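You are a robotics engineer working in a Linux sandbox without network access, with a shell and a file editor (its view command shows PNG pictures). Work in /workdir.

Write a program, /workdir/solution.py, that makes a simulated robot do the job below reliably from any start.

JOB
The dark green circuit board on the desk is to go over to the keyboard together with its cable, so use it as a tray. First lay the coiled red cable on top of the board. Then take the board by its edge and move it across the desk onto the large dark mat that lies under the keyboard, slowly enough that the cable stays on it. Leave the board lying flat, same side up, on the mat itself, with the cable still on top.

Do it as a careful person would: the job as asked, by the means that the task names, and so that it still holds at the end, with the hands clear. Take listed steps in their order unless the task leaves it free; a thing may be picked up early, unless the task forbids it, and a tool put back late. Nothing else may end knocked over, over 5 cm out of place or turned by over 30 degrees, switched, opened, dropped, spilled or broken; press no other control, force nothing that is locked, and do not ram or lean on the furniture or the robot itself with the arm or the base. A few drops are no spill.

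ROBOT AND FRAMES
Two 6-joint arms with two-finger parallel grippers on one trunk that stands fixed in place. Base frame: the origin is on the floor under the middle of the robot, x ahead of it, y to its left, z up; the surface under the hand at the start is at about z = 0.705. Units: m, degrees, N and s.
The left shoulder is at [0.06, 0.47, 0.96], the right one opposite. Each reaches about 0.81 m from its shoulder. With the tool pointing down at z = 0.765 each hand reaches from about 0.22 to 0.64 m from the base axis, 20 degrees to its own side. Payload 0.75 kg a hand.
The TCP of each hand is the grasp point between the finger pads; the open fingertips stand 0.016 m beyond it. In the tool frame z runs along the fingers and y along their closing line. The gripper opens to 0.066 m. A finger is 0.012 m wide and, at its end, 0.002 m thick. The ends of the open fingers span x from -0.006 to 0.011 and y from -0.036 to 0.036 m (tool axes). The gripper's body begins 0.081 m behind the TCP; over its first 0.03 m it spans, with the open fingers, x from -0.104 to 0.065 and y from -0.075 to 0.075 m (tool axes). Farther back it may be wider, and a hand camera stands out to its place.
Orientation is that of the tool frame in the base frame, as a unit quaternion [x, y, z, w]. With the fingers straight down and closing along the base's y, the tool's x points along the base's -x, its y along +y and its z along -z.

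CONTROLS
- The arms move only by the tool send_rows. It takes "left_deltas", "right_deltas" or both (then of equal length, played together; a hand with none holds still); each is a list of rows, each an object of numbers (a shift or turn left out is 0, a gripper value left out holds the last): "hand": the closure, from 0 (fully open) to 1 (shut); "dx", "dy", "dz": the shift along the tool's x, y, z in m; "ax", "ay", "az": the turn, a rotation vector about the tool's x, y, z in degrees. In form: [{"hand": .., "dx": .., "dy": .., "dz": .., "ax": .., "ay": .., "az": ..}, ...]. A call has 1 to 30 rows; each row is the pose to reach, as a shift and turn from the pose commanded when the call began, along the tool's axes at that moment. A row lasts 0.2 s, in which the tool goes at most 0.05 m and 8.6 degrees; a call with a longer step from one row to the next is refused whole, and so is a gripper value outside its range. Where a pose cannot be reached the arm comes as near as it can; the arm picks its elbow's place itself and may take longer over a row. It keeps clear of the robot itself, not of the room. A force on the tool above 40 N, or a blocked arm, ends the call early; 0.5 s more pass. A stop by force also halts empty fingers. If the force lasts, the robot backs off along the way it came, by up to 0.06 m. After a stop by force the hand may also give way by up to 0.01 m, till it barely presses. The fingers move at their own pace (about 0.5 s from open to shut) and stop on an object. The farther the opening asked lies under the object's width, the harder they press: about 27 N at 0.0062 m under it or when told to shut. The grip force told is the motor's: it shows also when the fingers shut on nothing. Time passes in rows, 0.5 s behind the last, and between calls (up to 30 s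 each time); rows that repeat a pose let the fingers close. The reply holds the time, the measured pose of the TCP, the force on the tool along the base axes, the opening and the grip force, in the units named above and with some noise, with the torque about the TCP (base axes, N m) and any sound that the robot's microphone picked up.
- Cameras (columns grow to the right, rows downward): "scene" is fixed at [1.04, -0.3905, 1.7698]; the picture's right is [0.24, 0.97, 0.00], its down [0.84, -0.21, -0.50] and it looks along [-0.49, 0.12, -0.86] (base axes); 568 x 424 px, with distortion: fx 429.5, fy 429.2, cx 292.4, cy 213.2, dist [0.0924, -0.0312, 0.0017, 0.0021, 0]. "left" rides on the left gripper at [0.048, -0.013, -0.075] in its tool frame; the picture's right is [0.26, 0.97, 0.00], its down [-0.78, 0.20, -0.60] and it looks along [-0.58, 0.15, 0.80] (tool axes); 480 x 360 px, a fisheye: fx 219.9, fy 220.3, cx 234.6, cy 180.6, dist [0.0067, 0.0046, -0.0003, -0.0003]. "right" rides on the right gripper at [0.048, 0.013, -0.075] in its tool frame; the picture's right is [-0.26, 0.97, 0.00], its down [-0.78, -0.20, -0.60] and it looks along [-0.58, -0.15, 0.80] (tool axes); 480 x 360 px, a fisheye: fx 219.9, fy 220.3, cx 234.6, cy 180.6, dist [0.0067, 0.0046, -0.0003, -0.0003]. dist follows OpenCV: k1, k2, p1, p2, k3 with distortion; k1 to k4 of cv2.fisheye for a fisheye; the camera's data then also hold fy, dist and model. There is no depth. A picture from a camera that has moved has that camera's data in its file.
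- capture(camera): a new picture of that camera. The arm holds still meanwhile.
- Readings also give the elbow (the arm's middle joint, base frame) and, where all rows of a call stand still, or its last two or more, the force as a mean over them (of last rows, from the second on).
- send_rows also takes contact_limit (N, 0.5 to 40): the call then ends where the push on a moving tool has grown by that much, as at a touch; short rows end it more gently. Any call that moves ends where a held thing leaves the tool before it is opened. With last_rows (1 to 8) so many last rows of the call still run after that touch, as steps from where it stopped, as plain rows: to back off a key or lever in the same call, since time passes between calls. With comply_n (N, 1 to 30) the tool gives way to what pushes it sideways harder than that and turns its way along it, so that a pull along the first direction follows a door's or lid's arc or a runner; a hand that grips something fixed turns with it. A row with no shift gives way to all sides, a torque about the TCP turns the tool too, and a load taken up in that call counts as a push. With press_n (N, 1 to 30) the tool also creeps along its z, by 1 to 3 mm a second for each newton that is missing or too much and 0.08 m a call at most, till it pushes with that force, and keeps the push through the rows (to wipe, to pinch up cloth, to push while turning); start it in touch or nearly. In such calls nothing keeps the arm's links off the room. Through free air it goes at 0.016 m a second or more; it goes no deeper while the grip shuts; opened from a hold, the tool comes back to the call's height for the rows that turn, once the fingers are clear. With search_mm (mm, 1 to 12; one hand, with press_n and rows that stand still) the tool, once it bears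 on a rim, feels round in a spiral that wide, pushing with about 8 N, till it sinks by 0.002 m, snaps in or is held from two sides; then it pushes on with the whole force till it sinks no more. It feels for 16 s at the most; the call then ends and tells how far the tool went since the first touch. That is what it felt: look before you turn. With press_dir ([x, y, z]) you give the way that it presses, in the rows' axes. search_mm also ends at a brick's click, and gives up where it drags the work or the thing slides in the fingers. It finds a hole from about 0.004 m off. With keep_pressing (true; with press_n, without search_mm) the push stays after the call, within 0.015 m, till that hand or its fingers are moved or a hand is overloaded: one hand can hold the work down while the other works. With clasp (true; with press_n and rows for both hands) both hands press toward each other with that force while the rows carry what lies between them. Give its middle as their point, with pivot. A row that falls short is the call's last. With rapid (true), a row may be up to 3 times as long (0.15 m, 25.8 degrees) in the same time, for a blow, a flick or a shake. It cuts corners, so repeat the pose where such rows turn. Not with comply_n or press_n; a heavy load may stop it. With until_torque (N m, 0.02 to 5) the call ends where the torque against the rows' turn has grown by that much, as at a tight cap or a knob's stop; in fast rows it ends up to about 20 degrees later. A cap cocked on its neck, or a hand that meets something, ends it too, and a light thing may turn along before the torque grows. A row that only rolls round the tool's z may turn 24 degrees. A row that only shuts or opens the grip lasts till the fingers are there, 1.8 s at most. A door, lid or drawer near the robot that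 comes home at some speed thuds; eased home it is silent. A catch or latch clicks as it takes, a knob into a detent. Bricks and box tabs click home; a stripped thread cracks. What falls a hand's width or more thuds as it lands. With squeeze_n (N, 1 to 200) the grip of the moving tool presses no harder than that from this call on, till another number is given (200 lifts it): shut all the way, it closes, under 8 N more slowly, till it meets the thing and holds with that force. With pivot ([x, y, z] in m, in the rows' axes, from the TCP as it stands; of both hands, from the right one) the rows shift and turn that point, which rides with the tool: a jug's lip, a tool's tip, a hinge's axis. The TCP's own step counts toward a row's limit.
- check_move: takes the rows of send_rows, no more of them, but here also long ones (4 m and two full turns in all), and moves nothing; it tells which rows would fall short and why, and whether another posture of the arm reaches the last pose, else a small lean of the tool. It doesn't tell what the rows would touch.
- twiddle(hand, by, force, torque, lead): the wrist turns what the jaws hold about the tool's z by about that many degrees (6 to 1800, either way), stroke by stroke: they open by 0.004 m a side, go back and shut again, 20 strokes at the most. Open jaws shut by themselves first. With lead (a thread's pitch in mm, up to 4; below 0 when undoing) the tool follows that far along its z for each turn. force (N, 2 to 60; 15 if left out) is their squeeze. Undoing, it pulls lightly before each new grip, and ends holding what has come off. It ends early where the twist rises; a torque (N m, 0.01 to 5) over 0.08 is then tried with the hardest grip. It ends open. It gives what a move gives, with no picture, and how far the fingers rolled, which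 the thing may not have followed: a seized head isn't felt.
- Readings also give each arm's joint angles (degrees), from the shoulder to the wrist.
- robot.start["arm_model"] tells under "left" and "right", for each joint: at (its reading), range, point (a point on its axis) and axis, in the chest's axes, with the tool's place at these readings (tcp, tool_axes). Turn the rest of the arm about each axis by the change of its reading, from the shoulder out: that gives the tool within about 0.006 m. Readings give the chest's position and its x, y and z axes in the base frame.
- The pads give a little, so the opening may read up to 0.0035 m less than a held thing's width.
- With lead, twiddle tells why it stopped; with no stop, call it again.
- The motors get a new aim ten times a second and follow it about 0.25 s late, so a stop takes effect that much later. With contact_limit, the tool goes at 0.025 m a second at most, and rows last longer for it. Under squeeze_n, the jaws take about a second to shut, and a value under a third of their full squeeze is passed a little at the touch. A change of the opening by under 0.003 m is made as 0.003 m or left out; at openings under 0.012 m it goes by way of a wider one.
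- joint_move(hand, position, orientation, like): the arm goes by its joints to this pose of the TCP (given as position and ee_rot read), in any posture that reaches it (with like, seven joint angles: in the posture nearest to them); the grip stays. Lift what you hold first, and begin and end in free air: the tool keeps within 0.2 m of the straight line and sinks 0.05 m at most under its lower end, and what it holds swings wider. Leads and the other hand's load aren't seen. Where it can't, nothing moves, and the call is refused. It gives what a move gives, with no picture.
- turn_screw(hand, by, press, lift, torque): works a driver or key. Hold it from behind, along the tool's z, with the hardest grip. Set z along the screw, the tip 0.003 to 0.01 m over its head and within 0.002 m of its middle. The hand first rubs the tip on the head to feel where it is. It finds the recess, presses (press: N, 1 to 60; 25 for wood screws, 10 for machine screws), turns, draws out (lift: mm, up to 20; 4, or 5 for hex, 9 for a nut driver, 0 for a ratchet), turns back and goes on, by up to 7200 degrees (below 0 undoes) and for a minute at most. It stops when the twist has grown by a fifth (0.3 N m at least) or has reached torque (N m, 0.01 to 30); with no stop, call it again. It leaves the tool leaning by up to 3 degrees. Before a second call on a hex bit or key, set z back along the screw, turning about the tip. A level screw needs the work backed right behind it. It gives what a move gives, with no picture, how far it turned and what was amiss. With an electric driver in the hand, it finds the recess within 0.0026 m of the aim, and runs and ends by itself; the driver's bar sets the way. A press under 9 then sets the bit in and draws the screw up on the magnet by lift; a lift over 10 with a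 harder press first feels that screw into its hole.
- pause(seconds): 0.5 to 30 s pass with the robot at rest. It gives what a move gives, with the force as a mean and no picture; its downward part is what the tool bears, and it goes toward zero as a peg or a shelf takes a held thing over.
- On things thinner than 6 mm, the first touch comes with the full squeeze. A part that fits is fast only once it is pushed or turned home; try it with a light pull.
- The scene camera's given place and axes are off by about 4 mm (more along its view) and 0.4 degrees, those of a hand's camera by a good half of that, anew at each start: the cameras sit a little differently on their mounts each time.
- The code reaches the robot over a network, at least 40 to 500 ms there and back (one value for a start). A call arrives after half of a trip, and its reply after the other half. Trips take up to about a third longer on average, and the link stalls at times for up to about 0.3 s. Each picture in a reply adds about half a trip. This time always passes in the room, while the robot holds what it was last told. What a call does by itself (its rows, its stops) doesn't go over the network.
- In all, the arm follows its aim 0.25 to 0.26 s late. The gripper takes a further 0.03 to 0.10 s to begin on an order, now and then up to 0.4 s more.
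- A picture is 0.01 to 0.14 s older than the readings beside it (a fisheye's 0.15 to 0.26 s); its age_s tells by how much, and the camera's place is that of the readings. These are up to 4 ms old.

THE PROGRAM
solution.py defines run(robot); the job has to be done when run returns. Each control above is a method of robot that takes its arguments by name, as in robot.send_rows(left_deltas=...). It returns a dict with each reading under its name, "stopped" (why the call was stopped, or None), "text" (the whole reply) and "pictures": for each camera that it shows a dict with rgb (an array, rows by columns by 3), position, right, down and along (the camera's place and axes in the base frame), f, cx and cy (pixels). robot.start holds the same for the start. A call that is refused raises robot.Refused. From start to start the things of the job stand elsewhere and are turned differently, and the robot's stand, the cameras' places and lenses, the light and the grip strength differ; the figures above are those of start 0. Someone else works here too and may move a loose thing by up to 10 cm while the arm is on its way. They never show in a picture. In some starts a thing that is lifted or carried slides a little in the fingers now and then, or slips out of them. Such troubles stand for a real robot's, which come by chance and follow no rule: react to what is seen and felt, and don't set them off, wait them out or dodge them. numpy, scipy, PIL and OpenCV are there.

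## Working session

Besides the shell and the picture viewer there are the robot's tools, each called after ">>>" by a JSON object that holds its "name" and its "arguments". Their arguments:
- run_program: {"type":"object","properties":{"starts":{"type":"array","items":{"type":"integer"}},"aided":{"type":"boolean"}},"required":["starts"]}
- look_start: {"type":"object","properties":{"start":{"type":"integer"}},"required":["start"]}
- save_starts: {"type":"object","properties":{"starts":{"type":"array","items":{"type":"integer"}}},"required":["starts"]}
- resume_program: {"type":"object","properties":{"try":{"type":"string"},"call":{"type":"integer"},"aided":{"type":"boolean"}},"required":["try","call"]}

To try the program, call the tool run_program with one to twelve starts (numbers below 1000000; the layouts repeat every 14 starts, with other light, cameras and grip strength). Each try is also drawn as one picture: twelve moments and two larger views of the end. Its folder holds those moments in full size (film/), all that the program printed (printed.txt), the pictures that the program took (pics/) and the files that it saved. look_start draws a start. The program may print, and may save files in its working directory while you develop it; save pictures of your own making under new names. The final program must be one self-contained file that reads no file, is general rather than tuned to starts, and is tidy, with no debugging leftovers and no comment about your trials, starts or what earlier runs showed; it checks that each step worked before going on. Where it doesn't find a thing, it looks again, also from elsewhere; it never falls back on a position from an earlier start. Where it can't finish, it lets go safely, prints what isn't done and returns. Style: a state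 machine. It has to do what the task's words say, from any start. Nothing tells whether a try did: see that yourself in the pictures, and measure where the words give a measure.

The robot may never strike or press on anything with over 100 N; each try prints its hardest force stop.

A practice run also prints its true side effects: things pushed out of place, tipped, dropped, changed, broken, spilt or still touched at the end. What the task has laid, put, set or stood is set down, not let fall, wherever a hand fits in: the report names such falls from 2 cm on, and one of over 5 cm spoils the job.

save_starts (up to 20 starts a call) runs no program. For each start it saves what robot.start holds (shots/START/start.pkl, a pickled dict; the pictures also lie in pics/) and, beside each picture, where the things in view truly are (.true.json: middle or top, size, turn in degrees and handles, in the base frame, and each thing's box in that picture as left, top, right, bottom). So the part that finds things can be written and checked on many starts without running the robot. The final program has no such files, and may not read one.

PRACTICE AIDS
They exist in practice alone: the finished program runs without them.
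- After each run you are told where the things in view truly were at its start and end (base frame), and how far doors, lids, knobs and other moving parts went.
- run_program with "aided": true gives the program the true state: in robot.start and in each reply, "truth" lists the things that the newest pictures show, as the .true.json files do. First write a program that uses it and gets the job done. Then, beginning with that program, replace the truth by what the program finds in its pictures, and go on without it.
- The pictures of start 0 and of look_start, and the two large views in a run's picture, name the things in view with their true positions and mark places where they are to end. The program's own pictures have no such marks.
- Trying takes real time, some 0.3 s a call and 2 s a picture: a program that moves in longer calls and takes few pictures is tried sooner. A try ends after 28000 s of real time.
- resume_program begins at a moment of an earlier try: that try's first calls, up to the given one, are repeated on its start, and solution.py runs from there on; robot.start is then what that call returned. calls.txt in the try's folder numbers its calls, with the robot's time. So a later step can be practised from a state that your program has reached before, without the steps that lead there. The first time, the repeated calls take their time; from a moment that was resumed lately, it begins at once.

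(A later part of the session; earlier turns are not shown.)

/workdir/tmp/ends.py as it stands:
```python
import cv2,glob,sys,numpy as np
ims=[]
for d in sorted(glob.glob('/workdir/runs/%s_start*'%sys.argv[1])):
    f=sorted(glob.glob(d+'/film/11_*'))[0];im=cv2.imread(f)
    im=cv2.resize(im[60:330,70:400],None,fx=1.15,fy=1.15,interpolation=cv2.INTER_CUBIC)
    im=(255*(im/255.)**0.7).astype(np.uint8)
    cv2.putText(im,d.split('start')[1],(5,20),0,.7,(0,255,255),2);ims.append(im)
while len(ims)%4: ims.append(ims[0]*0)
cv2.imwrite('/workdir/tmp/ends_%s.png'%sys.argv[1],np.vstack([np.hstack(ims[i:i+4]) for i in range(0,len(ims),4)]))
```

View /workdir/tmp/ends_023.png

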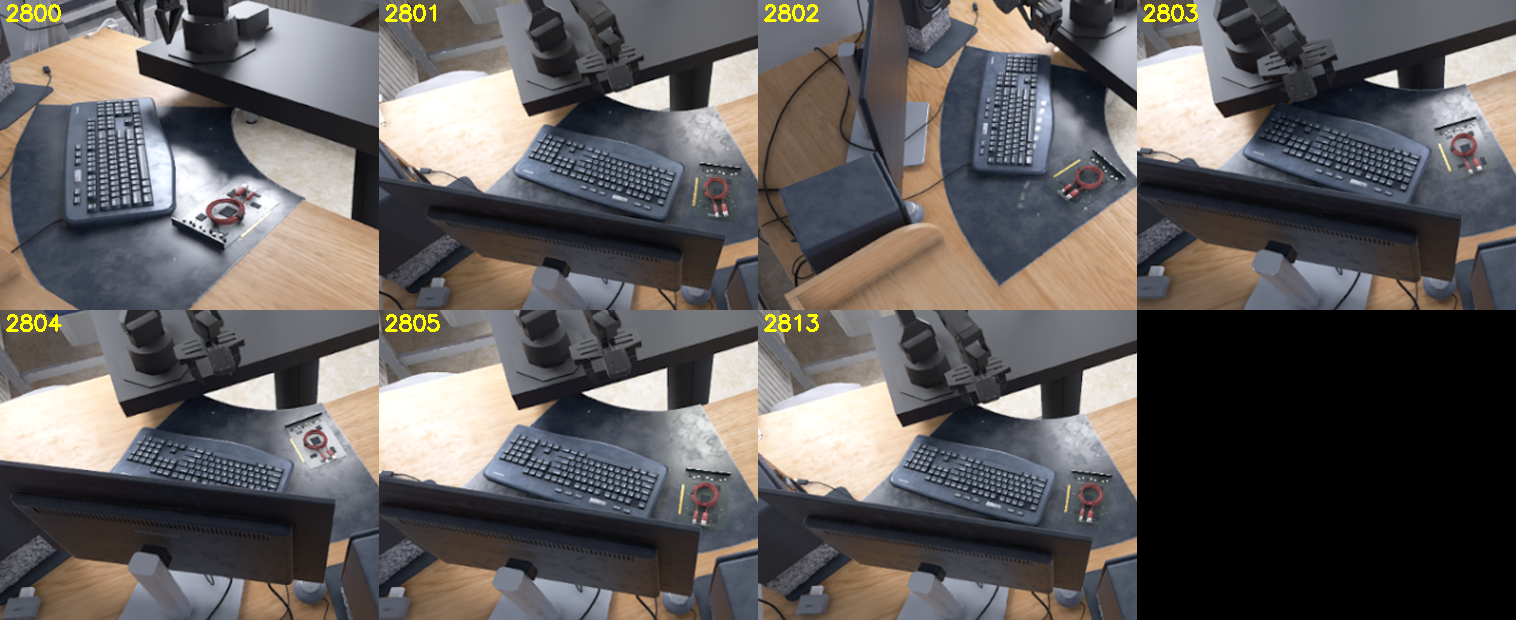

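>>> {"name": "run_program", "arguments": {"starts": [2806,2807,2808,2809,2810,2811,2812]}}

```text
start 2806: the program ran to its end; ended at 397 s after 227 calls; force stops 0; side effects: none; picture: runs/024_start2806/film.png
truly, at the start (base frame, m): coiled cable middle [0.434, 0.062, 0.712], turned -54.0 degrees; sound card middle [0.61, 0.217, 0.714], turned 5.0 degrees; desk pad middle [0.417, -0.41, 0.696], turned -90.0 degrees; control key middle [0.486, -0.269, 0.726], slid to -0.0 (shut 0.0, open 0.004); function key middle [0.469, -0.289, 0.726], slid to -0.0 (shut 0.0, open 0.004); alt key middle [0.454, -0.308, 0.726], slid to -0.0 (shut 0.0, open 0.004); shift key middle [0.496, -0.287, 0.727], slid to -0.0 (shut 0.0, open 0.004); letter z key middle [0.476, -0.311, 0.727], slid to -0.0 (shut 0.0, open 0.004); caps lock key middle [0.514, -0.296, 0.728], slid to -0.0 (shut 0.0, open 0.004); letter x key middle [0.464, -0.325, 0.727], slid to -0.0 (shut 0.0, open 0.004); letter a key middle [0.497, -0.316, 0.728], slid to -0.0 (shut 0.0, open 0.004); letter c key middle [0.452, -0.34, 0.727], slid to -0.0 (shut 0.0, open 0.004); letter s key middle [0.485, -0.33, 0.728], slid to -0.0 (shut 0.0, open 0.004); tab key middle [0.53, -0.306, 0.729], slid to -0.0 (shut 0.0, open 0.004); letter d key middle [0.472, -0.345, 0.728], slid to -0.0 (shut 0.0, open 0.004); letter q key middle [0.515, -0.324, 0.729], slid to -0.0 (shut 0.0, open 0.004)
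truly, at the end (base frame, m): coiled cable middle [0.597, -0.145, 0.719], turned -5.0 degrees; sound card middle [0.589, -0.148, 0.716], turned 76.0 degrees; desk pad middle [0.417, -0.41, 0.696], turned -90.0 degrees; space key middle [0.404, -0.367, 0.726], slid to -0.0 (shut 0.0, open 0.004); second alt key middle [0.353, -0.427, 0.726], slid to -0.0 (shut 0.0, open 0.004); comma key middle [0.391, -0.412, 0.727], slid to -0.0 (shut 0.0, open 0.004); letter m key middle [0.403, -0.398, 0.727], slid to -0.0 (shut 0.0, open 0.004); dot key middle [0.378, -0.427, 0.727], slid to -0.0 (shut 0.0, open 0.004); letter n key middle [0.415, -0.383, 0.727], slid to -0.0 (shut 0.0, open 0.004); slash key middle [0.366, -0.441, 0.727], slid to -0.0 (shut 0.0, open 0.004); menu key middle [0.338, -0.446, 0.726], slid to -0.0 (shut 0.0, open 0.004); letter b key middle [0.427, -0.369, 0.727], slid to -0.0 (shut 0.0, open 0.004); letter k key middle [0.411, -0.417, 0.728], slid to -0.0 (shut 0.0, open 0.004); letter l key middle [0.399, -0.432, 0.728], slid to -0.0 (shut 0.0, open 0.004); letter j key middle [0.423, -0.403, 0.728], slid to -0.0 (shut 0.0, open 0.004); semicolon key middle [0.387, -0.446, 0.728], slid to -0.0 (shut 0.0, open 0.004)
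truly, parts that move: control key slides from 0 (shut) to 4 (open) mm: -0 at the start, -0 to -0 on the way, -0 at the end; function key slides from 0 (shut) to 4 (open) mm: -0 at the start, -0 to -0 on the way, -0 at the end; alt key slides from 0 (shut) to 4 (open) mm: -0 at the start, -0 to -0 on the way, -0 at the end; shift key slides from 0 (shut) to 4 (open) mm: -0 at the start, -0 to -0 on the way, -0 at the end; letter z key slides from 0 (shut) to 4 (open) mm: -0 at the start, -0 to -0 on the way, -0 at the end; caps lock key slides from 0 (shut) to 4 (open) mm: -0 at the start, -0 to -0 on the way, -0 at the end; letter x key slides from 0 (shut) to 4 (open) mm: -0 at the start, -0 to -0 on the way, -0 at the end; letter a key slides from 0 (shut) to 4 (open) mm: -0 at the start, -0 to -0 on the way, -0 at the end
move_board: the left arm was stopped: stopped in row 14 (left hand): the held thing left the tool; the commanded pose is now the measured one
move_board: the left arm was stopped: stopped in row 6 (left hand): the held thing left the tool; the commanded pose is now the measured one
move_board: the board is slipping from the fingers
move_board: the right arm was stopped: stopped in row 12 (right hand): the held thing left the tool; the commanded pose is now the measured one
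move_board: the right arm was stopped: stopped in row 7 (right hand): the held thing left the tool; the commanded pose is now the measured one
move_board: the board is slipping from the fingers
move_board: the board is slipping from the fingers
Done: the board lies on the mat with the cable on top.

start 2807: the program ran to its end; ended at 250 s after 123 calls; force stops 0; side effects: none; picture: runs/024_start2807/film.png
truly, at the start (base frame, m): coiled cable middle [0.408, 0.114, 0.712], turned -51.0 degrees; sound card middle [0.491, 0.321, 0.714], turned -103.0 degrees; desk pad middle [0.417, -0.36, 0.696], turned -90.0 degrees; control key middle [0.486, -0.219, 0.726], slid to -0.0 (shut 0.0, open 0.004); function key middle [0.47, -0.239, 0.726], slid to -0.0 (shut 0.0, open 0.004); alt key middle [0.454, -0.258, 0.726], slid to -0.0 (shut 0.0, open 0.004); shift key middle [0.496, -0.237, 0.727], slid to -0.0 (shut 0.0, open 0.004); letter z key middle [0.476, -0.261, 0.727], slid to -0.0 (shut 0.0, open 0.004); letter x key middle [0.464, -0.275, 0.727], slid to -0.0 (shut 0.0, open 0.004); letter c key middle [0.452, -0.29, 0.727], slid to -0.0 (shut 0.0, open 0.004); caps lock key middle [0.514, -0.246, 0.728], slid to -0.0 (shut 0.0, open 0.004); letter a key middle [0.497, -0.266, 0.728], slid to -0.0 (shut 0.0, open 0.004); letter v key middle [0.44, -0.304, 0.727], slid to -0.0 (shut 0.0, open 0.004); space key middle [0.404, -0.317, 0.726], slid to -0.0 (shut 0.0, open 0.004); letter s key middle [0.485, -0.28, 0.728], slid to -0.0 (shut 0.0, open 0.004); letter d key middle [0.472, -0.295, 0.728], slid to -0.0 (shut 0.0, open 0.004)
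truly, at the end (base frame, m): coiled cable middle [0.605, -0.098, 0.719], turned 168.0 degrees; sound card middle [0.593, -0.101, 0.716], turned 76.0 degrees; desk pad middle [0.417, -0.36, 0.696], turned -90.0 degrees; second alt key middle [0.353, -0.377, 0.726], slid to -0.0 (shut 0.0, open 0.004); slash key middle [0.366, -0.391, 0.727], slid to -0.0 (shut 0.0, open 0.004); dot key middle [0.378, -0.377, 0.727], slid to -0.0 (shut 0.0, open 0.004); menu key middle [0.338, -0.396, 0.726], slid to -0.0 (shut 0.0, open 0.004); comma key middle [0.391, -0.362, 0.727], slid to -0.0 (shut 0.0, open 0.004); semicolon key middle [0.387, -0.396, 0.728], slid to -0.0 (shut 0.0, open 0.004); quote key middle [0.375, -0.411, 0.728], slid to -0.0 (shut 0.0, open 0.004); letter l key middle [0.399, -0.382, 0.728], slid to -0.0 (shut 0.0, open 0.004); second shift key middle [0.343, -0.419, 0.727], slid to -0.0 (shut 0.0, open 0.004); letter m key middle [0.403, -0.348, 0.727], slid to -0.0 (shut 0.0, open 0.004); second control key middle [0.321, -0.416, 0.726], slid to -0.0 (shut 0.0, open 0.004); letter k key middle [0.411, -0.367, 0.728], slid to -0.0 (shut 0.0, open 0.004); letter p key middle [0.404, -0.405, 0.729], slid to -0.0 (shut 0.0, open 0.004)
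truly, parts that move: control key slides from 0 (shut) to 4 (open) mm: -0 at the start, -0 to -0 on the way, -0 at the end; function key slides from 0 (shut) to 4 (open) mm: -0 at the start, -0 to -0 on the way, -0 at the end; alt key slides from 0 (shut) to 4 (open) mm: -0 at the start, -0 to -0 on the way, -0 at the end; shift key slides from 0 (shut) to 4 (open) mm: -0 at the start, -0 to -0 on the way, -0 at the end; letter z key slides from 0 (shut) to 4 (open) mm: -0 at the start, -0 to -0 on the way, -0 at the end; letter x key slides from 0 (shut) to 4 (open) mm: -0 at the start, -0 to -0 on the way, -0 at the end; letter c key slides from 0 (shut) to 4 (open) mm: -0 at the start, -0 to -0 on the way, -0 at the end; caps lock key slides from 0 (shut) to 4 (open) mm: -0 at the start, -0 to -0 on the way, -0 at the end
move_board: the left arm was stopped: stopped in row 6 (left hand): the held thing left the tool; the commanded pose is now the measured one
move_board: the board is slipping from the fingers
Done: the board lies on the mat with the cable on top.

start 2808: the program ran to its end; ended at 291 s after 160 calls; force stops 0; side effects: none; picture: runs/024_start2808/film.png
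truly, at the start (base frame, m): coiled cable middle [0.45, 0.073, 0.712], turned -7.0 degrees; sound card middle [0.471, 0.23, 0.714], turned -96.0 degrees; desk pad middle [0.417, -0.41, 0.696], turned -90.0 degrees; control key middle [0.486, -0.269, 0.726], slid to -0.0 (shut 0.0, open 0.004); function key middle [0.469, -0.289, 0.726], slid to -0.0 (shut 0.0, open 0.004); alt key middle [0.454, -0.308, 0.726], slid to -0.0 (shut 0.0, open 0.004); shift key middle [0.496, -0.287, 0.727], slid to -0.0 (shut 0.0, open 0.004); letter z key middle [0.476, -0.311, 0.727], slid to -0.0 (shut 0.0, open 0.004); letter x key middle [0.464, -0.325, 0.727], slid to -0.0 (shut 0.0, open 0.004); caps lock key middle [0.514, -0.296, 0.728], slid to -0.0 (shut 0.0, open 0.004); letter a key middle [0.497, -0.316, 0.728], slid to -0.0 (shut 0.0, open 0.004); letter c key middle [0.452, -0.34, 0.727], slid to -0.0 (shut 0.0, open 0.004); letter s key middle [0.485, -0.33, 0.728], slid to -0.0 (shut 0.0, open 0.004); letter v key middle [0.44, -0.354, 0.727], slid to -0.0 (shut 0.0, open 0.004); letter d key middle [0.472, -0.345, 0.728], slid to -0.0 (shut 0.0, open 0.004); tab key middle [0.53, -0.306, 0.729], slid to -0.0 (shut 0.0, open 0.004)
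truly, at the end (base frame, m): coiled cable middle [0.604, -0.172, 0.719], turned -30.0 degrees; sound card middle [0.598, -0.168, 0.716], turned 60.0 degrees; desk pad middle [0.417, -0.41, 0.696], turned -90.0 degrees; space key middle [0.404, -0.367, 0.726], slid to -0.0 (shut 0.0, open 0.004); comma key middle [0.391, -0.412, 0.727], slid to -0.0 (shut 0.0, open 0.004); second alt key middle [0.353, -0.427, 0.726], slid to -0.0 (shut 0.0, open 0.004); letter m key middle [0.403, -0.398, 0.727], slid to -0.0 (shut 0.0, open 0.004); dot key middle [0.378, -0.427, 0.727], slid to -0.0 (shut 0.0, open 0.004); letter n key middle [0.415, -0.383, 0.727], slid to -0.0 (shut 0.0, open 0.004); slash key middle [0.366, -0.441, 0.727], slid to -0.0 (shut 0.0, open 0.004); letter b key middle [0.427, -0.369, 0.727], slid to -0.0 (shut 0.0, open 0.004); letter k key middle [0.411, -0.417, 0.728], slid to -0.0 (shut 0.0, open 0.004); menu key middle [0.338, -0.446, 0.726], slid to -0.0 (shut 0.0, open 0.004); letter l key middle [0.399, -0.432, 0.728], slid to -0.0 (shut 0.0, open 0.004); letter j key middle [0.423, -0.403, 0.728], slid to -0.0 (shut 0.0, open 0.004); semicolon key middle [0.387, -0.446, 0.728], slid to -0.0 (shut 0.0, open 0.004)
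truly, parts that move: control key slides from 0 (shut) to 4 (open) mm: -0 at the start, -0 to -0 on the way, -0 at the end; function key slides from 0 (shut) to 4 (open) mm: -0 at the start, -0 to -0 on the way, -0 at the end; alt key slides from 0 (shut) to 4 (open) mm: -0 at the start, -0 to -0 on the way, -0 at the end; shift key slides from 0 (shut) to 4 (open) mm: -0 at the start, -0 to -0 on the way, -0 at the end; letter z key slides from 0 (shut) to 4 (open) mm: -0 at the start, -0 to -0 on the way, -0 at the end; letter x key slides from 0 (shut) to 4 (open) mm: -0 at the start, -0 to -0 on the way, -0 at the end; caps lock key slides from 0 (shut) to 4 (open) mm: -0 at the start, -0 to -0 on the way, -0 at the end; letter a key slides from 0 (shut) to 4 (open) mm: -0 at the start, -0 to -0 on the way, -0 at the end
move_board: the board is slipping from the fingers
move_board: the board is slipping from the fingers
move_board: the board is slipping from the fingers
Done: the board lies on the mat with the cable on top.

start 2809: the program ran to its end; ended at 208 s after 102 calls; force stops 0; side effects: none; picture: runs/024_start2809/film.png
truly, at the start (base frame, m): coiled cable middle [0.437, 0.014, 0.712], turned -102.0 degrees; sound card middle [0.413, 0.219, 0.714], turned 155.0 degrees; desk pad middle [0.417, -0.46, 0.696], turned -90.0 degrees; control key middle [0.486, -0.319, 0.726], slid to -0.0 (shut 0.0, open 0.004); function key middle [0.469, -0.339, 0.726], slid to -0.0 (shut 0.0, open 0.004); alt key middle [0.454, -0.358, 0.726], slid to -0.0 (shut 0.0, open 0.004); shift key middle [0.496, -0.337, 0.727], slid to -0.0 (shut 0.0, open 0.004); letter z key middle [0.476, -0.361, 0.727], slid to -0.0 (shut 0.0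, open 0.004); caps lock key middle [0.514, -0.346, 0.728], slid to -0.0 (shut 0.0, open 0.004); letter x key middle [0.464, -0.375, 0.727], slid to -0.0 (shut 0.0, open 0.004); letter a key middle [0.497, -0.366, 0.728], slid to -0.0 (shut 0.0, open 0.004); letter c key middle [0.452, -0.39, 0.727], slid to -0.0 (shut 0.0, open 0.004); letter s key middle [0.485, -0.38, 0.728], slid to -0.0 (shut 0.0, open 0.004); tab key middle [0.53, -0.356, 0.729], slid to -0.0 (shut 0.0, open 0.004); letter v key middle [0.44, -0.404, 0.727], slid to -0.0 (shut 0.0, open 0.004); letter d key middle [0.472, -0.395, 0.728], slid to -0.0 (shut 0.0, open 0.004)
truly, at the end (base frame, m): coiled cable middle [0.602, -0.219, 0.719], turned 158.0 degrees; sound card middle [0.598, -0.215, 0.716], turned 61.0 degrees; desk pad middle [0.417, -0.46, 0.696], turned -90.0 degrees; space key middle [0.404, -0.417, 0.726], slid to -0.0 (shut 0.0, open 0.004); letter n key middle [0.415, -0.433, 0.727], slid to -0.0 (shut 0.0, open 0.004); letter b key middle [0.427, -0.419, 0.727], slid to -0.0 (shut 0.0, open 0.004); letter m key middle [0.403, -0.448, 0.727], slid to -0.0 (shut 0.0, open 0.004); letter v key middle [0.44, -0.404, 0.727], slid to -0.0 (shut 0.0, open 0.004); comma key middle [0.391, -0.462, 0.727], slid to -0.0 (shut 0.0, open 0.004); second alt key middle [0.353, -0.477, 0.726], slid to -0.0 (shut 0.0, open 0.004); letter c key middle [0.452, -0.39, 0.727], slid to -0.0 (shut 0.0, open 0.004); dot key middle [0.378, -0.477, 0.727], slid to -0.0 (shut 0.0, open 0.004); alt key middle [0.454, -0.358, 0.726], slid to -0.0 (shut 0.0, open 0.004); letter h key middle [0.436, -0.438, 0.728], slid to -0.0 (shut 0.0, open 0.004); letter j key middle [0.423, -0.453, 0.728], slid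 to -0.0 (shut 0.0, open 0.004); letter g key middle [0.448, -0.424, 0.728], slid to -0.0 (shut 0.0, open 0.004)
truly, parts that move: control key slides from 0 (shut) to 4 (open) mm: -0 at the start, -0 to -0 on the way, -0 at the end; function key slides from 0 (shut) to 4 (open) mm: -0 at the start, -0 to -0 on the way, -0 at the end; alt key slides from 0 (shut) to 4 (open) mm: -0 at the start, -0 to -0 on the way, -0 at the end; shift key slides from 0 (shut) to 4 (open) mm: -0 at the start, -0 to -0 on the way, -0 at the end; letter z key slides from 0 (shut) to 4 (open) mm: -0 at the start, -0 to -0 on the way, -0 at the end; caps lock key slides from 0 (shut) to 4 (open) mm: -0 at the start, -0 to -0 on the way, -0 at the end; letter x key slides from 0 (shut) to 4 (open) mm: -0 at the start, -0 to -0 on the way, -0 at the end; letter a key slides from 0 (shut) to 4 (open) mm: -0 at the start, -0 to -0 on the way, -0 at the end
Done: the board lies on the mat with the cable on top.

start 2810: the program ran to its end; ended at 215 s after 103 calls; force stops 0; side effects: none; picture: runs/024_start2810/film.png
truly, at the start (base frame, m): coiled cable middle [0.409, 0.075, 0.712], turned 84.0 degrees; sound card middle [0.476, 0.254, 0.714], turned -68.0 degrees; desk pad middle [0.417, -0.41, 0.696], turned -90.0 degrees; control key middle [0.486, -0.269, 0.726], slid to -0.0 (shut 0.0, open 0.004); function key middle [0.469, -0.289, 0.726], slid to -0.0 (shut 0.0, open 0.004); shift key middle [0.496, -0.287, 0.727], slid to -0.0 (shut 0.0, open 0.004); alt key middle [0.454, -0.308, 0.726], slid to -0.0 (shut 0.0, open 0.004); letter z key middle [0.476, -0.311, 0.727], slid to -0.0 (shut 0.0, open 0.004); caps lock key middle [0.514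, -0.296, 0.728], slid to -0.0 (shut 0.0, open 0.004); letter x key middle [0.464, -0.325, 0.727], slid to -0.0 (shut 0.0, open 0.004); letter a key middle [0.497, -0.316, 0.728], slid to -0.0 (shut 0.0, open 0.004); tab key middle [0.53, -0.306, 0.729], slid to -0.0 (shut 0.0, open 0.004); letter s key middle [0.485, -0.33, 0.728], slid to -0.0 (shut 0.0, open 0.004); letter c key middle [0.452, -0.34, 0.727], slid to -0.0 (shut 0.0, open 0.004); letter q key middle [0.515, -0.324, 0.729], slid to -0.0 (shut 0.0, open 0.004); letter d key middle [0.472, -0.345, 0.728], slid to -0.0 (shut 0.0, open 0.004)
truly, at the end (base frame, m): coiled cable middle [0.594, -0.168, 0.719], turned -44.0 degrees; sound card middle [0.59, -0.164, 0.716], turned 60.0 degrees; desk pad middle [0.417, -0.41, 0.696], turned -90.0 degrees; space key middle [0.404, -0.367, 0.726], slid to -0.0 (shut 0.0, open 0.004); second alt key middle [0.353, -0.427, 0.726], slid to -0.0 (shut 0.0, open 0.004); comma key middle [0.391, -0.412, 0.727], slid to -0.0 (shut 0.0, open 0.004); letter m key middle [0.403, -0.398, 0.727], slid to -0.0 (shut 0.0, open 0.004); dot key middle [0.378, -0.427, 0.727], slid to -0.0 (shut 0.0, open 0.004); letter n key middle [0.415, -0.383, 0.727], slid to -0.0 (shut 0.0, open 0.004); slash key middle [0.366, -0.441, 0.727], slid to -0.0 (shut 0.0, open 0.004); menu key middle [0.338, -0.446, 0.726], slid to -0.0 (shut 0.0, open 0.004); letter b key middle [0.427, -0.369, 0.727], slid to -0.0 (shut 0.0, open 0.004); letter k key middle [0.411, -0.417, 0.728], slid to -0.0 (shut 0.0, open 0.004); letter l key middle [0.399, -0.432, 0.728], slid to -0.0 (shut 0.0, open 0.004); letter j key middle [0.423, -0.403, 0.728], slid to -0.0 (shut 0.0, open 0.004); semicolon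 key middle [0.387, -0.446, 0.728], slid to -0.0 (shut 0.0, open 0.004)
truly, parts that move: control key slides from 0 (shut) to 4 (open) mm: -0 at the start, -0 to -0 on the way, -0 at the end; function key slides from 0 (shut) to 4 (open) mm: -0 at the start, -0 to -0 on the way, -0 at the end; shift key slides from 0 (shut) to 4 (open) mm: -0 at the start, -0 to -0 on the way, -0 at the end; alt key slides from 0 (shut) to 4 (open) mm: -0 at the start, -0 to -0 on the way, -0 at the end; letter z key slides from 0 (shut) to 4 (open) mm: -0 at the start, -0 to -0 on the way, -0 at the end; caps lock key slides from 0 (shut) to 4 (open) mm: -0 at the start, -0 to -0 on the way, -0 at the end; letter x key slides from 0 (shut) to 4 (open) mm: -0 at the start, -0 to -0 on the way, -0 at the end; letter a key slides from 0 (shut) to 4 (open) mm: -0 at the start, -0 to -0 on the way, -0 at the end
Done: the board lies on the mat with the cable on top.

start 2811: the program ran to its end; ended at 243 s after 136 calls; force stops 0; side effects: none; picture: runs/024_start2811/film.png
truly, at the start (base frame, m): coiled cable middle [0.525, 0.135, 0.712], turned -12.0 degrees; sound card middle [0.468, 0.312, 0.714], turned 11.0 degrees; desk pad middle [0.517, -0.36, 0.696], turned -90.0 degrees; alt key middle [0.554, -0.258, 0.726], slid to -0.0 (shut 0.0, open 0.004); function key middle [0.57, -0.239, 0.726], slid to -0.0 (shut 0.0, open 0.004); control key middle [0.586, -0.219, 0.726], slid to -0.0 (shut 0.0, open 0.004); space key middle [0.504, -0.317, 0.726], slid to -0.0 (shut 0.0, open 0.004); letter x key middle [0.564, -0.275, 0.727], slid to -0.0 (shut 0.0, open 0.004); letter c key middle [0.552, -0.29, 0.727], slid to -0.0 (shut 0.0, open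 0.004); letter z key middle [0.576, -0.261, 0.727], slid to -0.0 (shut 0.0, open 0.004); letter v key middle [0.54, -0.304, 0.727], slid to -0.0 (shut 0.0, open 0.004); shift key middle [0.596, -0.237, 0.727], slid to -0.0 (shut 0.0, open 0.004); letter b key middle [0.527, -0.319, 0.727], slid to -0.0 (shut 0.0, open 0.004); letter n key middle [0.515, -0.333, 0.727], slid to -0.0 (shut 0.0, open 0.004); second alt key middle [0.453, -0.377, 0.726], slid to -0.0 (shut 0.0, open 0.004); letter m key middle [0.503, -0.348, 0.727], slid to -0.0 (shut 0.0, open 0.004)
truly, at the end (base frame, m): coiled cable middle [0.52, -0.085, 0.718], turned 2.0 degrees; sound card middle [0.508, -0.083, 0.716], turned 91.0 degrees; desk pad middle [0.517, -0.36, 0.696], turned -90.0 degrees; second control key middle [0.421, -0.416, 0.726], slid to -0.0 (shut 0.0, open 0.004); back arrow key middle [0.402, -0.438, 0.726], slid to -0.0 (shut 0.0, open 0.004); down arrow key middle [0.39, -0.453, 0.726], slid to -0.0 (shut 0.0, open 0.004); menu key middle [0.438, -0.396, 0.726], slid to -0.0 (shut 0.0, open 0.004); forward arrow key middle [0.378, -0.467, 0.726], slid to -0.0 (shut 0.0, open 0.004); second alt key middle [0.453, -0.377, 0.726], slid to -0.0 (shut 0.0, open 0.004); second shift key middle [0.443, -0.419, 0.727], slid to -0.0 (shut 0.0, open 0.004); up arrow key middle [0.404, -0.465, 0.727], slid to -0.0 (shut 0.0, open 0.004); slash key middle [0.466, -0.391, 0.727], slid to -0.0 (shut 0.0, open 0.004); keypad zero key middle [0.356, -0.493, 0.726], slid to -0.0 (shut 0.0, open 0.004); enter key middle [0.455, -0.435, 0.728], slid to -0.0 (shut 0.0, open 0.004); keypad one key middle [0.376, -0.498, 0.727], slid to -0.0 (shut 0.0, open 0.004); dot key middle [0.478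, -0.377, 0.727], slid to -0.0 (shut 0.0, open 0.004)
truly, parts that move: alt key slides from 0 (shut) to 4 (open) mm: -0 at the start, -0 to -0 on the way, -0 at the end; function key slides from 0 (shut) to 4 (open) mm: -0 at the start, -0 to -0 on the way, -0 at the end; control key slides from 0 (shut) to 4 (open) mm: -0 at the start, -0 to -0 on the way, -0 at the end; space key slides from 0 (shut) to 4 (open) mm: -0 at the start, -0 to -0 on the way, -0 at the end; letter x key slides from 0 (shut) to 4 (open) mm: -0 at the start, -0 to -0 on the way, -0 at the end; letter c key slides from 0 (shut) to 4 (open) mm: -0 at the start, -0 to -0 on the way, -0 at the end; letter z key slides from 0 (shut) to 4 (open) mm: -0 at the start, -0 to -0 on the way, -0 at the end; letter v key slides from 0 (shut) to 4 (open) mm: -0 at the start, -0 to -0 on the way, -0 at the end
move_board: the board is slipping from the fingers
move_board: the board is slipping from the fingers
Done: the board lies on the mat with the cable on top.

start 2812: the program ran to its end; ended at 202 s after 110 calls; force stops 0; side effects: none; picture: runs/024_start2812/film.png
truly, at the start (base frame, m): coiled cable middle [0.402, 0.047, 0.712], turned 117.0 degrees; sound card middle [0.385, 0.252, 0.714], turned -81.0 degrees; desk pad middle [0.417, -0.46, 0.696], turned -90.0 degrees; control key middle [0.486, -0.319, 0.726], slid to -0.0 (shut 0.0, open 0.004); function key middle [0.469, -0.339, 0.726], slid to -0.0 (shut 0.0, open 0.004); shift key middle [0.496, -0.337, 0.727], slid to -0.0 (shut 0.0, open 0.004); alt key middle [0.454, -0.358, 0.726], slid to -0.0 (shut 0.0, open 0.004); letter z key middle [0.476, -0.361, 0.727], slid to -0.0 (shut 0.0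, open 0.004); caps lock key middle [0.514, -0.346, 0.728], slid to -0.0 (shut 0.0, open 0.004); letter x key middle [0.464, -0.375, 0.727], slid to -0.0 (shut 0.0, open 0.004); letter a key middle [0.497, -0.366, 0.728], slid to -0.0 (shut 0.0, open 0.004); tab key middle [0.53, -0.356, 0.729], slid to -0.0 (shut 0.0, open 0.004); letter c key middle [0.452, -0.39, 0.727], slid to -0.0 (shut 0.0, open 0.004); letter s key middle [0.485, -0.38, 0.728], slid to -0.0 (shut 0.0, open 0.004); letter q key middle [0.515, -0.374, 0.729], slid to -0.0 (shut 0.0, open 0.004); letter d key middle [0.472, -0.395, 0.728], slid to -0.0 (shut 0.0, open 0.004)
truly, at the end (base frame, m): coiled cable middle [0.603, -0.227, 0.718], turned -29.0 degrees; sound card middle [0.596, -0.218, 0.716], turned 59.0 degrees; desk pad middle [0.417, -0.46, 0.696], turned -90.0 degrees; space key middle [0.404, -0.417, 0.726], slid to -0.0 (shut 0.0, open 0.004); letter n key middle [0.415, -0.433, 0.727], slid to -0.0 (shut 0.0, open 0.004); letter b key middle [0.427, -0.419, 0.727], slid to -0.0 (shut 0.0, open 0.004); letter m key middle [0.403, -0.448, 0.727], slid to -0.0 (shut 0.0, open 0.004); letter v key middle [0.44, -0.404, 0.727], slid to -0.0 (shut 0.0, open 0.004); comma key middle [0.391, -0.462, 0.727], slid to -0.0 (shut 0.0, open 0.004); second alt key middle [0.353, -0.477, 0.726], slid to -0.0 (shut 0.0, open 0.004); letter c key middle [0.452, -0.39, 0.727], slid to -0.0 (shut 0.0, open 0.004); alt key middle [0.454, -0.358, 0.726], slid to -0.0 (shut 0.0, open 0.004); dot key middle [0.378, -0.477, 0.727], slid to -0.0 (shut 0.0, open 0.004); letter h key middle [0.436, -0.438, 0.728], slid to -0.0 (shut 0.0, open 0.004); letter j key middle [0.423, -0.453, 0.728], slid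 to -0.0 (shut 0.0, open 0.004); letter g key middle [0.448, -0.424, 0.728], slid to -0.0 (shut 0.0, open 0.004)
truly, parts that move: control key slides from 0 (shut) to 4 (open) mm: -0 at the start, -0 to -0 on the way, -0 at the end; function key slides from 0 (shut) to 4 (open) mm: -0 at the start, -0 to -0 on the way, -0 at the end; shift key slides from 0 (shut) to 4 (open) mm: -0 at the start, -0 to -0 on the way, -0 at the end; alt key slides from 0 (shut) to 4 (open) mm: -0 at the start, -0 to -0 on the way, -0 at the end; letter z key slides from 0 (shut) to 4 (open) mm: -0 at the start, -0 to -0 on the way, -0 at the end; caps lock key slides from 0 (shut) to 4 (open) mm: -0 at the start, -0 to -0 on the way, -0 at the end; letter x key slides from 0 (shut) to 4 (open) mm: -0 at the start, -0 to -0 on the way, -0 at the end; letter a key slides from 0 (shut) to 4 (open) mm: -0 at the start, -0 to -0 on the way, -0 at the end
Done: the board lies on the mat with the cable on top.
```

```bash
cd /workdir && cat >> tmp/final_notes.txt <<'E'
run 024 (v2): 2806-2812 all on mat by truth, 0 force stops, no side effects. 2806: 4 slip-outs + 3 slides; 2807 slip-out + slide; 2808 3 slides; 2811 2 slides
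tally: this 14 on 14; other versions 36 on 35 starts (34 worked); 0 new layouts
E
python3 tmp/ends.py 024; md5sum solution.py; for d in runs/023_* runs/024_*; do cmp -s $d/solution.py solution.py && echo -n "same "; echo "$d out:$(grep -c 'move_board.*left the tool' $d/printed.txt) slide:$(grep -c 'is slipping' $d/printed.txt) cable_out:$(grep -c 'cable.*left the tool' $d/printed.txt) cable_moved:$(grep -c 'cable is no longer' $d/printed.txt)"; done; grep -nE "open\(|pickle|imread|imwrite|truth|import |print\(" solution.py; grep -nE "^\s*#" solution.py
```

```text
af52b0b07331fba846a1403376e5232a  solution.py
same runs/023_start2800 out:1 slide:0 cable_out:0 cable_moved:0
same runs/023_start2801 out:1 slide:1 cable_out:1 cable_moved:1
same runs/023_start2802 out:0 slide:1 cable_out:0 cable_moved:0
same runs/023_start2803 out:0 slide:0 cable_out:0 cable_moved:0
same runs/023_start2804 out:0 slide:1 cable_out:0 cable_moved:0
same runs/023_start2805 out:0 slide:0 cable_out:0 cable_moved:0
same runs/023_start2813 out:0 slide:0 cable_out:0 cable_moved:1
same runs/024_start2806 out:4 slide:3 cable_out:0 cable_moved:0
same runs/024_start2807 out:1 slide:1 cable_out:0 cable_moved:0
same runs/024_start2808 out:0 slide:3 cable_out:0 cable_moved:0
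same runs/024_start2809 out:0 slide:0 cable_out:0 cable_moved:0
same runs/024_start2810 out:0 slide:0 cable_out:0 cable_moved:0
same runs/024_start2811 out:0 slide:2 cable_out:0 cable_moved:0
same runs/024_start2812 out:0 slide:0 cable_out:0 cable_moved:0
6:import itertools
8:import cv2
9:import numpy as np
10:from scipy import ndimage
11:from scipy.optimize import least_squares
12:from scipy.spatial.transform import Rotation
1135:                print(f"{state.__name__}: {trouble}")
1141:            print("Not done: the cable was not seen lying on the board.")
1143:            print("Not done: the board was not seen lying flat on the mat.")
1145:            print("Done: the board lies on the mat with the cable on top.")
17:# The workplace. A handlebar overhangs the desk's left end; its place is given from the
18:# mat's front left corner.
29:# The board's frame: origin under its middle, y toward the bracket, z up.
49:# The cable's frame: origin under the middle of its coil, x toward the plugs, z up.
54:# The hand, in the tool frame.
71:# ---------------------------------------------------------------- geometry
173:# ---------------------------------------------------------------- pictures
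259:# ---------------------------------------------------------------- finding the board
427:# ---------------------------------------------------------------- finding the cable
469:# ---------------------------------------------------------------- the desk and its mat
561:# ---------------------------------------------------------------- the arms
878:# ---------------------------------------------------------------- planning
886:# Places for the cable in the board's frame: clear of the bracket and of the tall parts.
1097:# ---------------------------------------------------------------- the job
1147:    # ---- choosing the arm
1162:    # ---- looking
1299:    # ---- holding
1351:    # ---- states
```

View /workdir/tmp/ends_024.png

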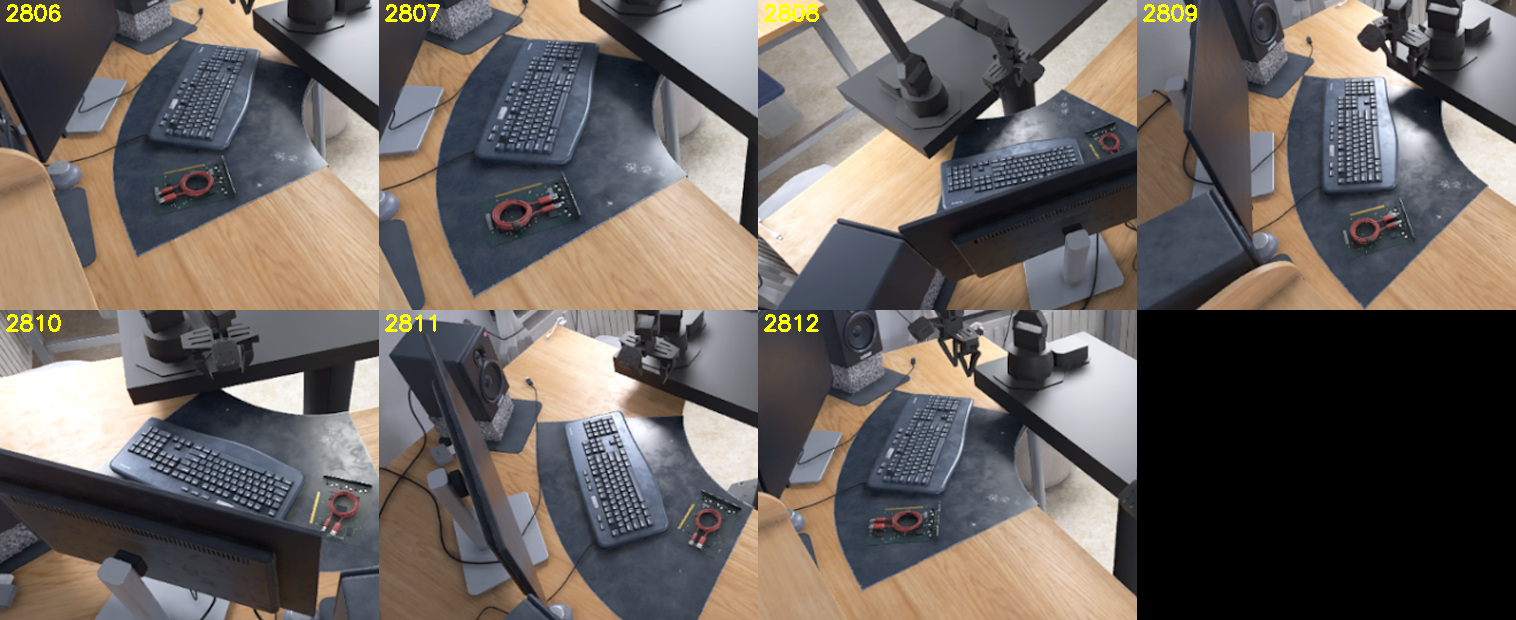

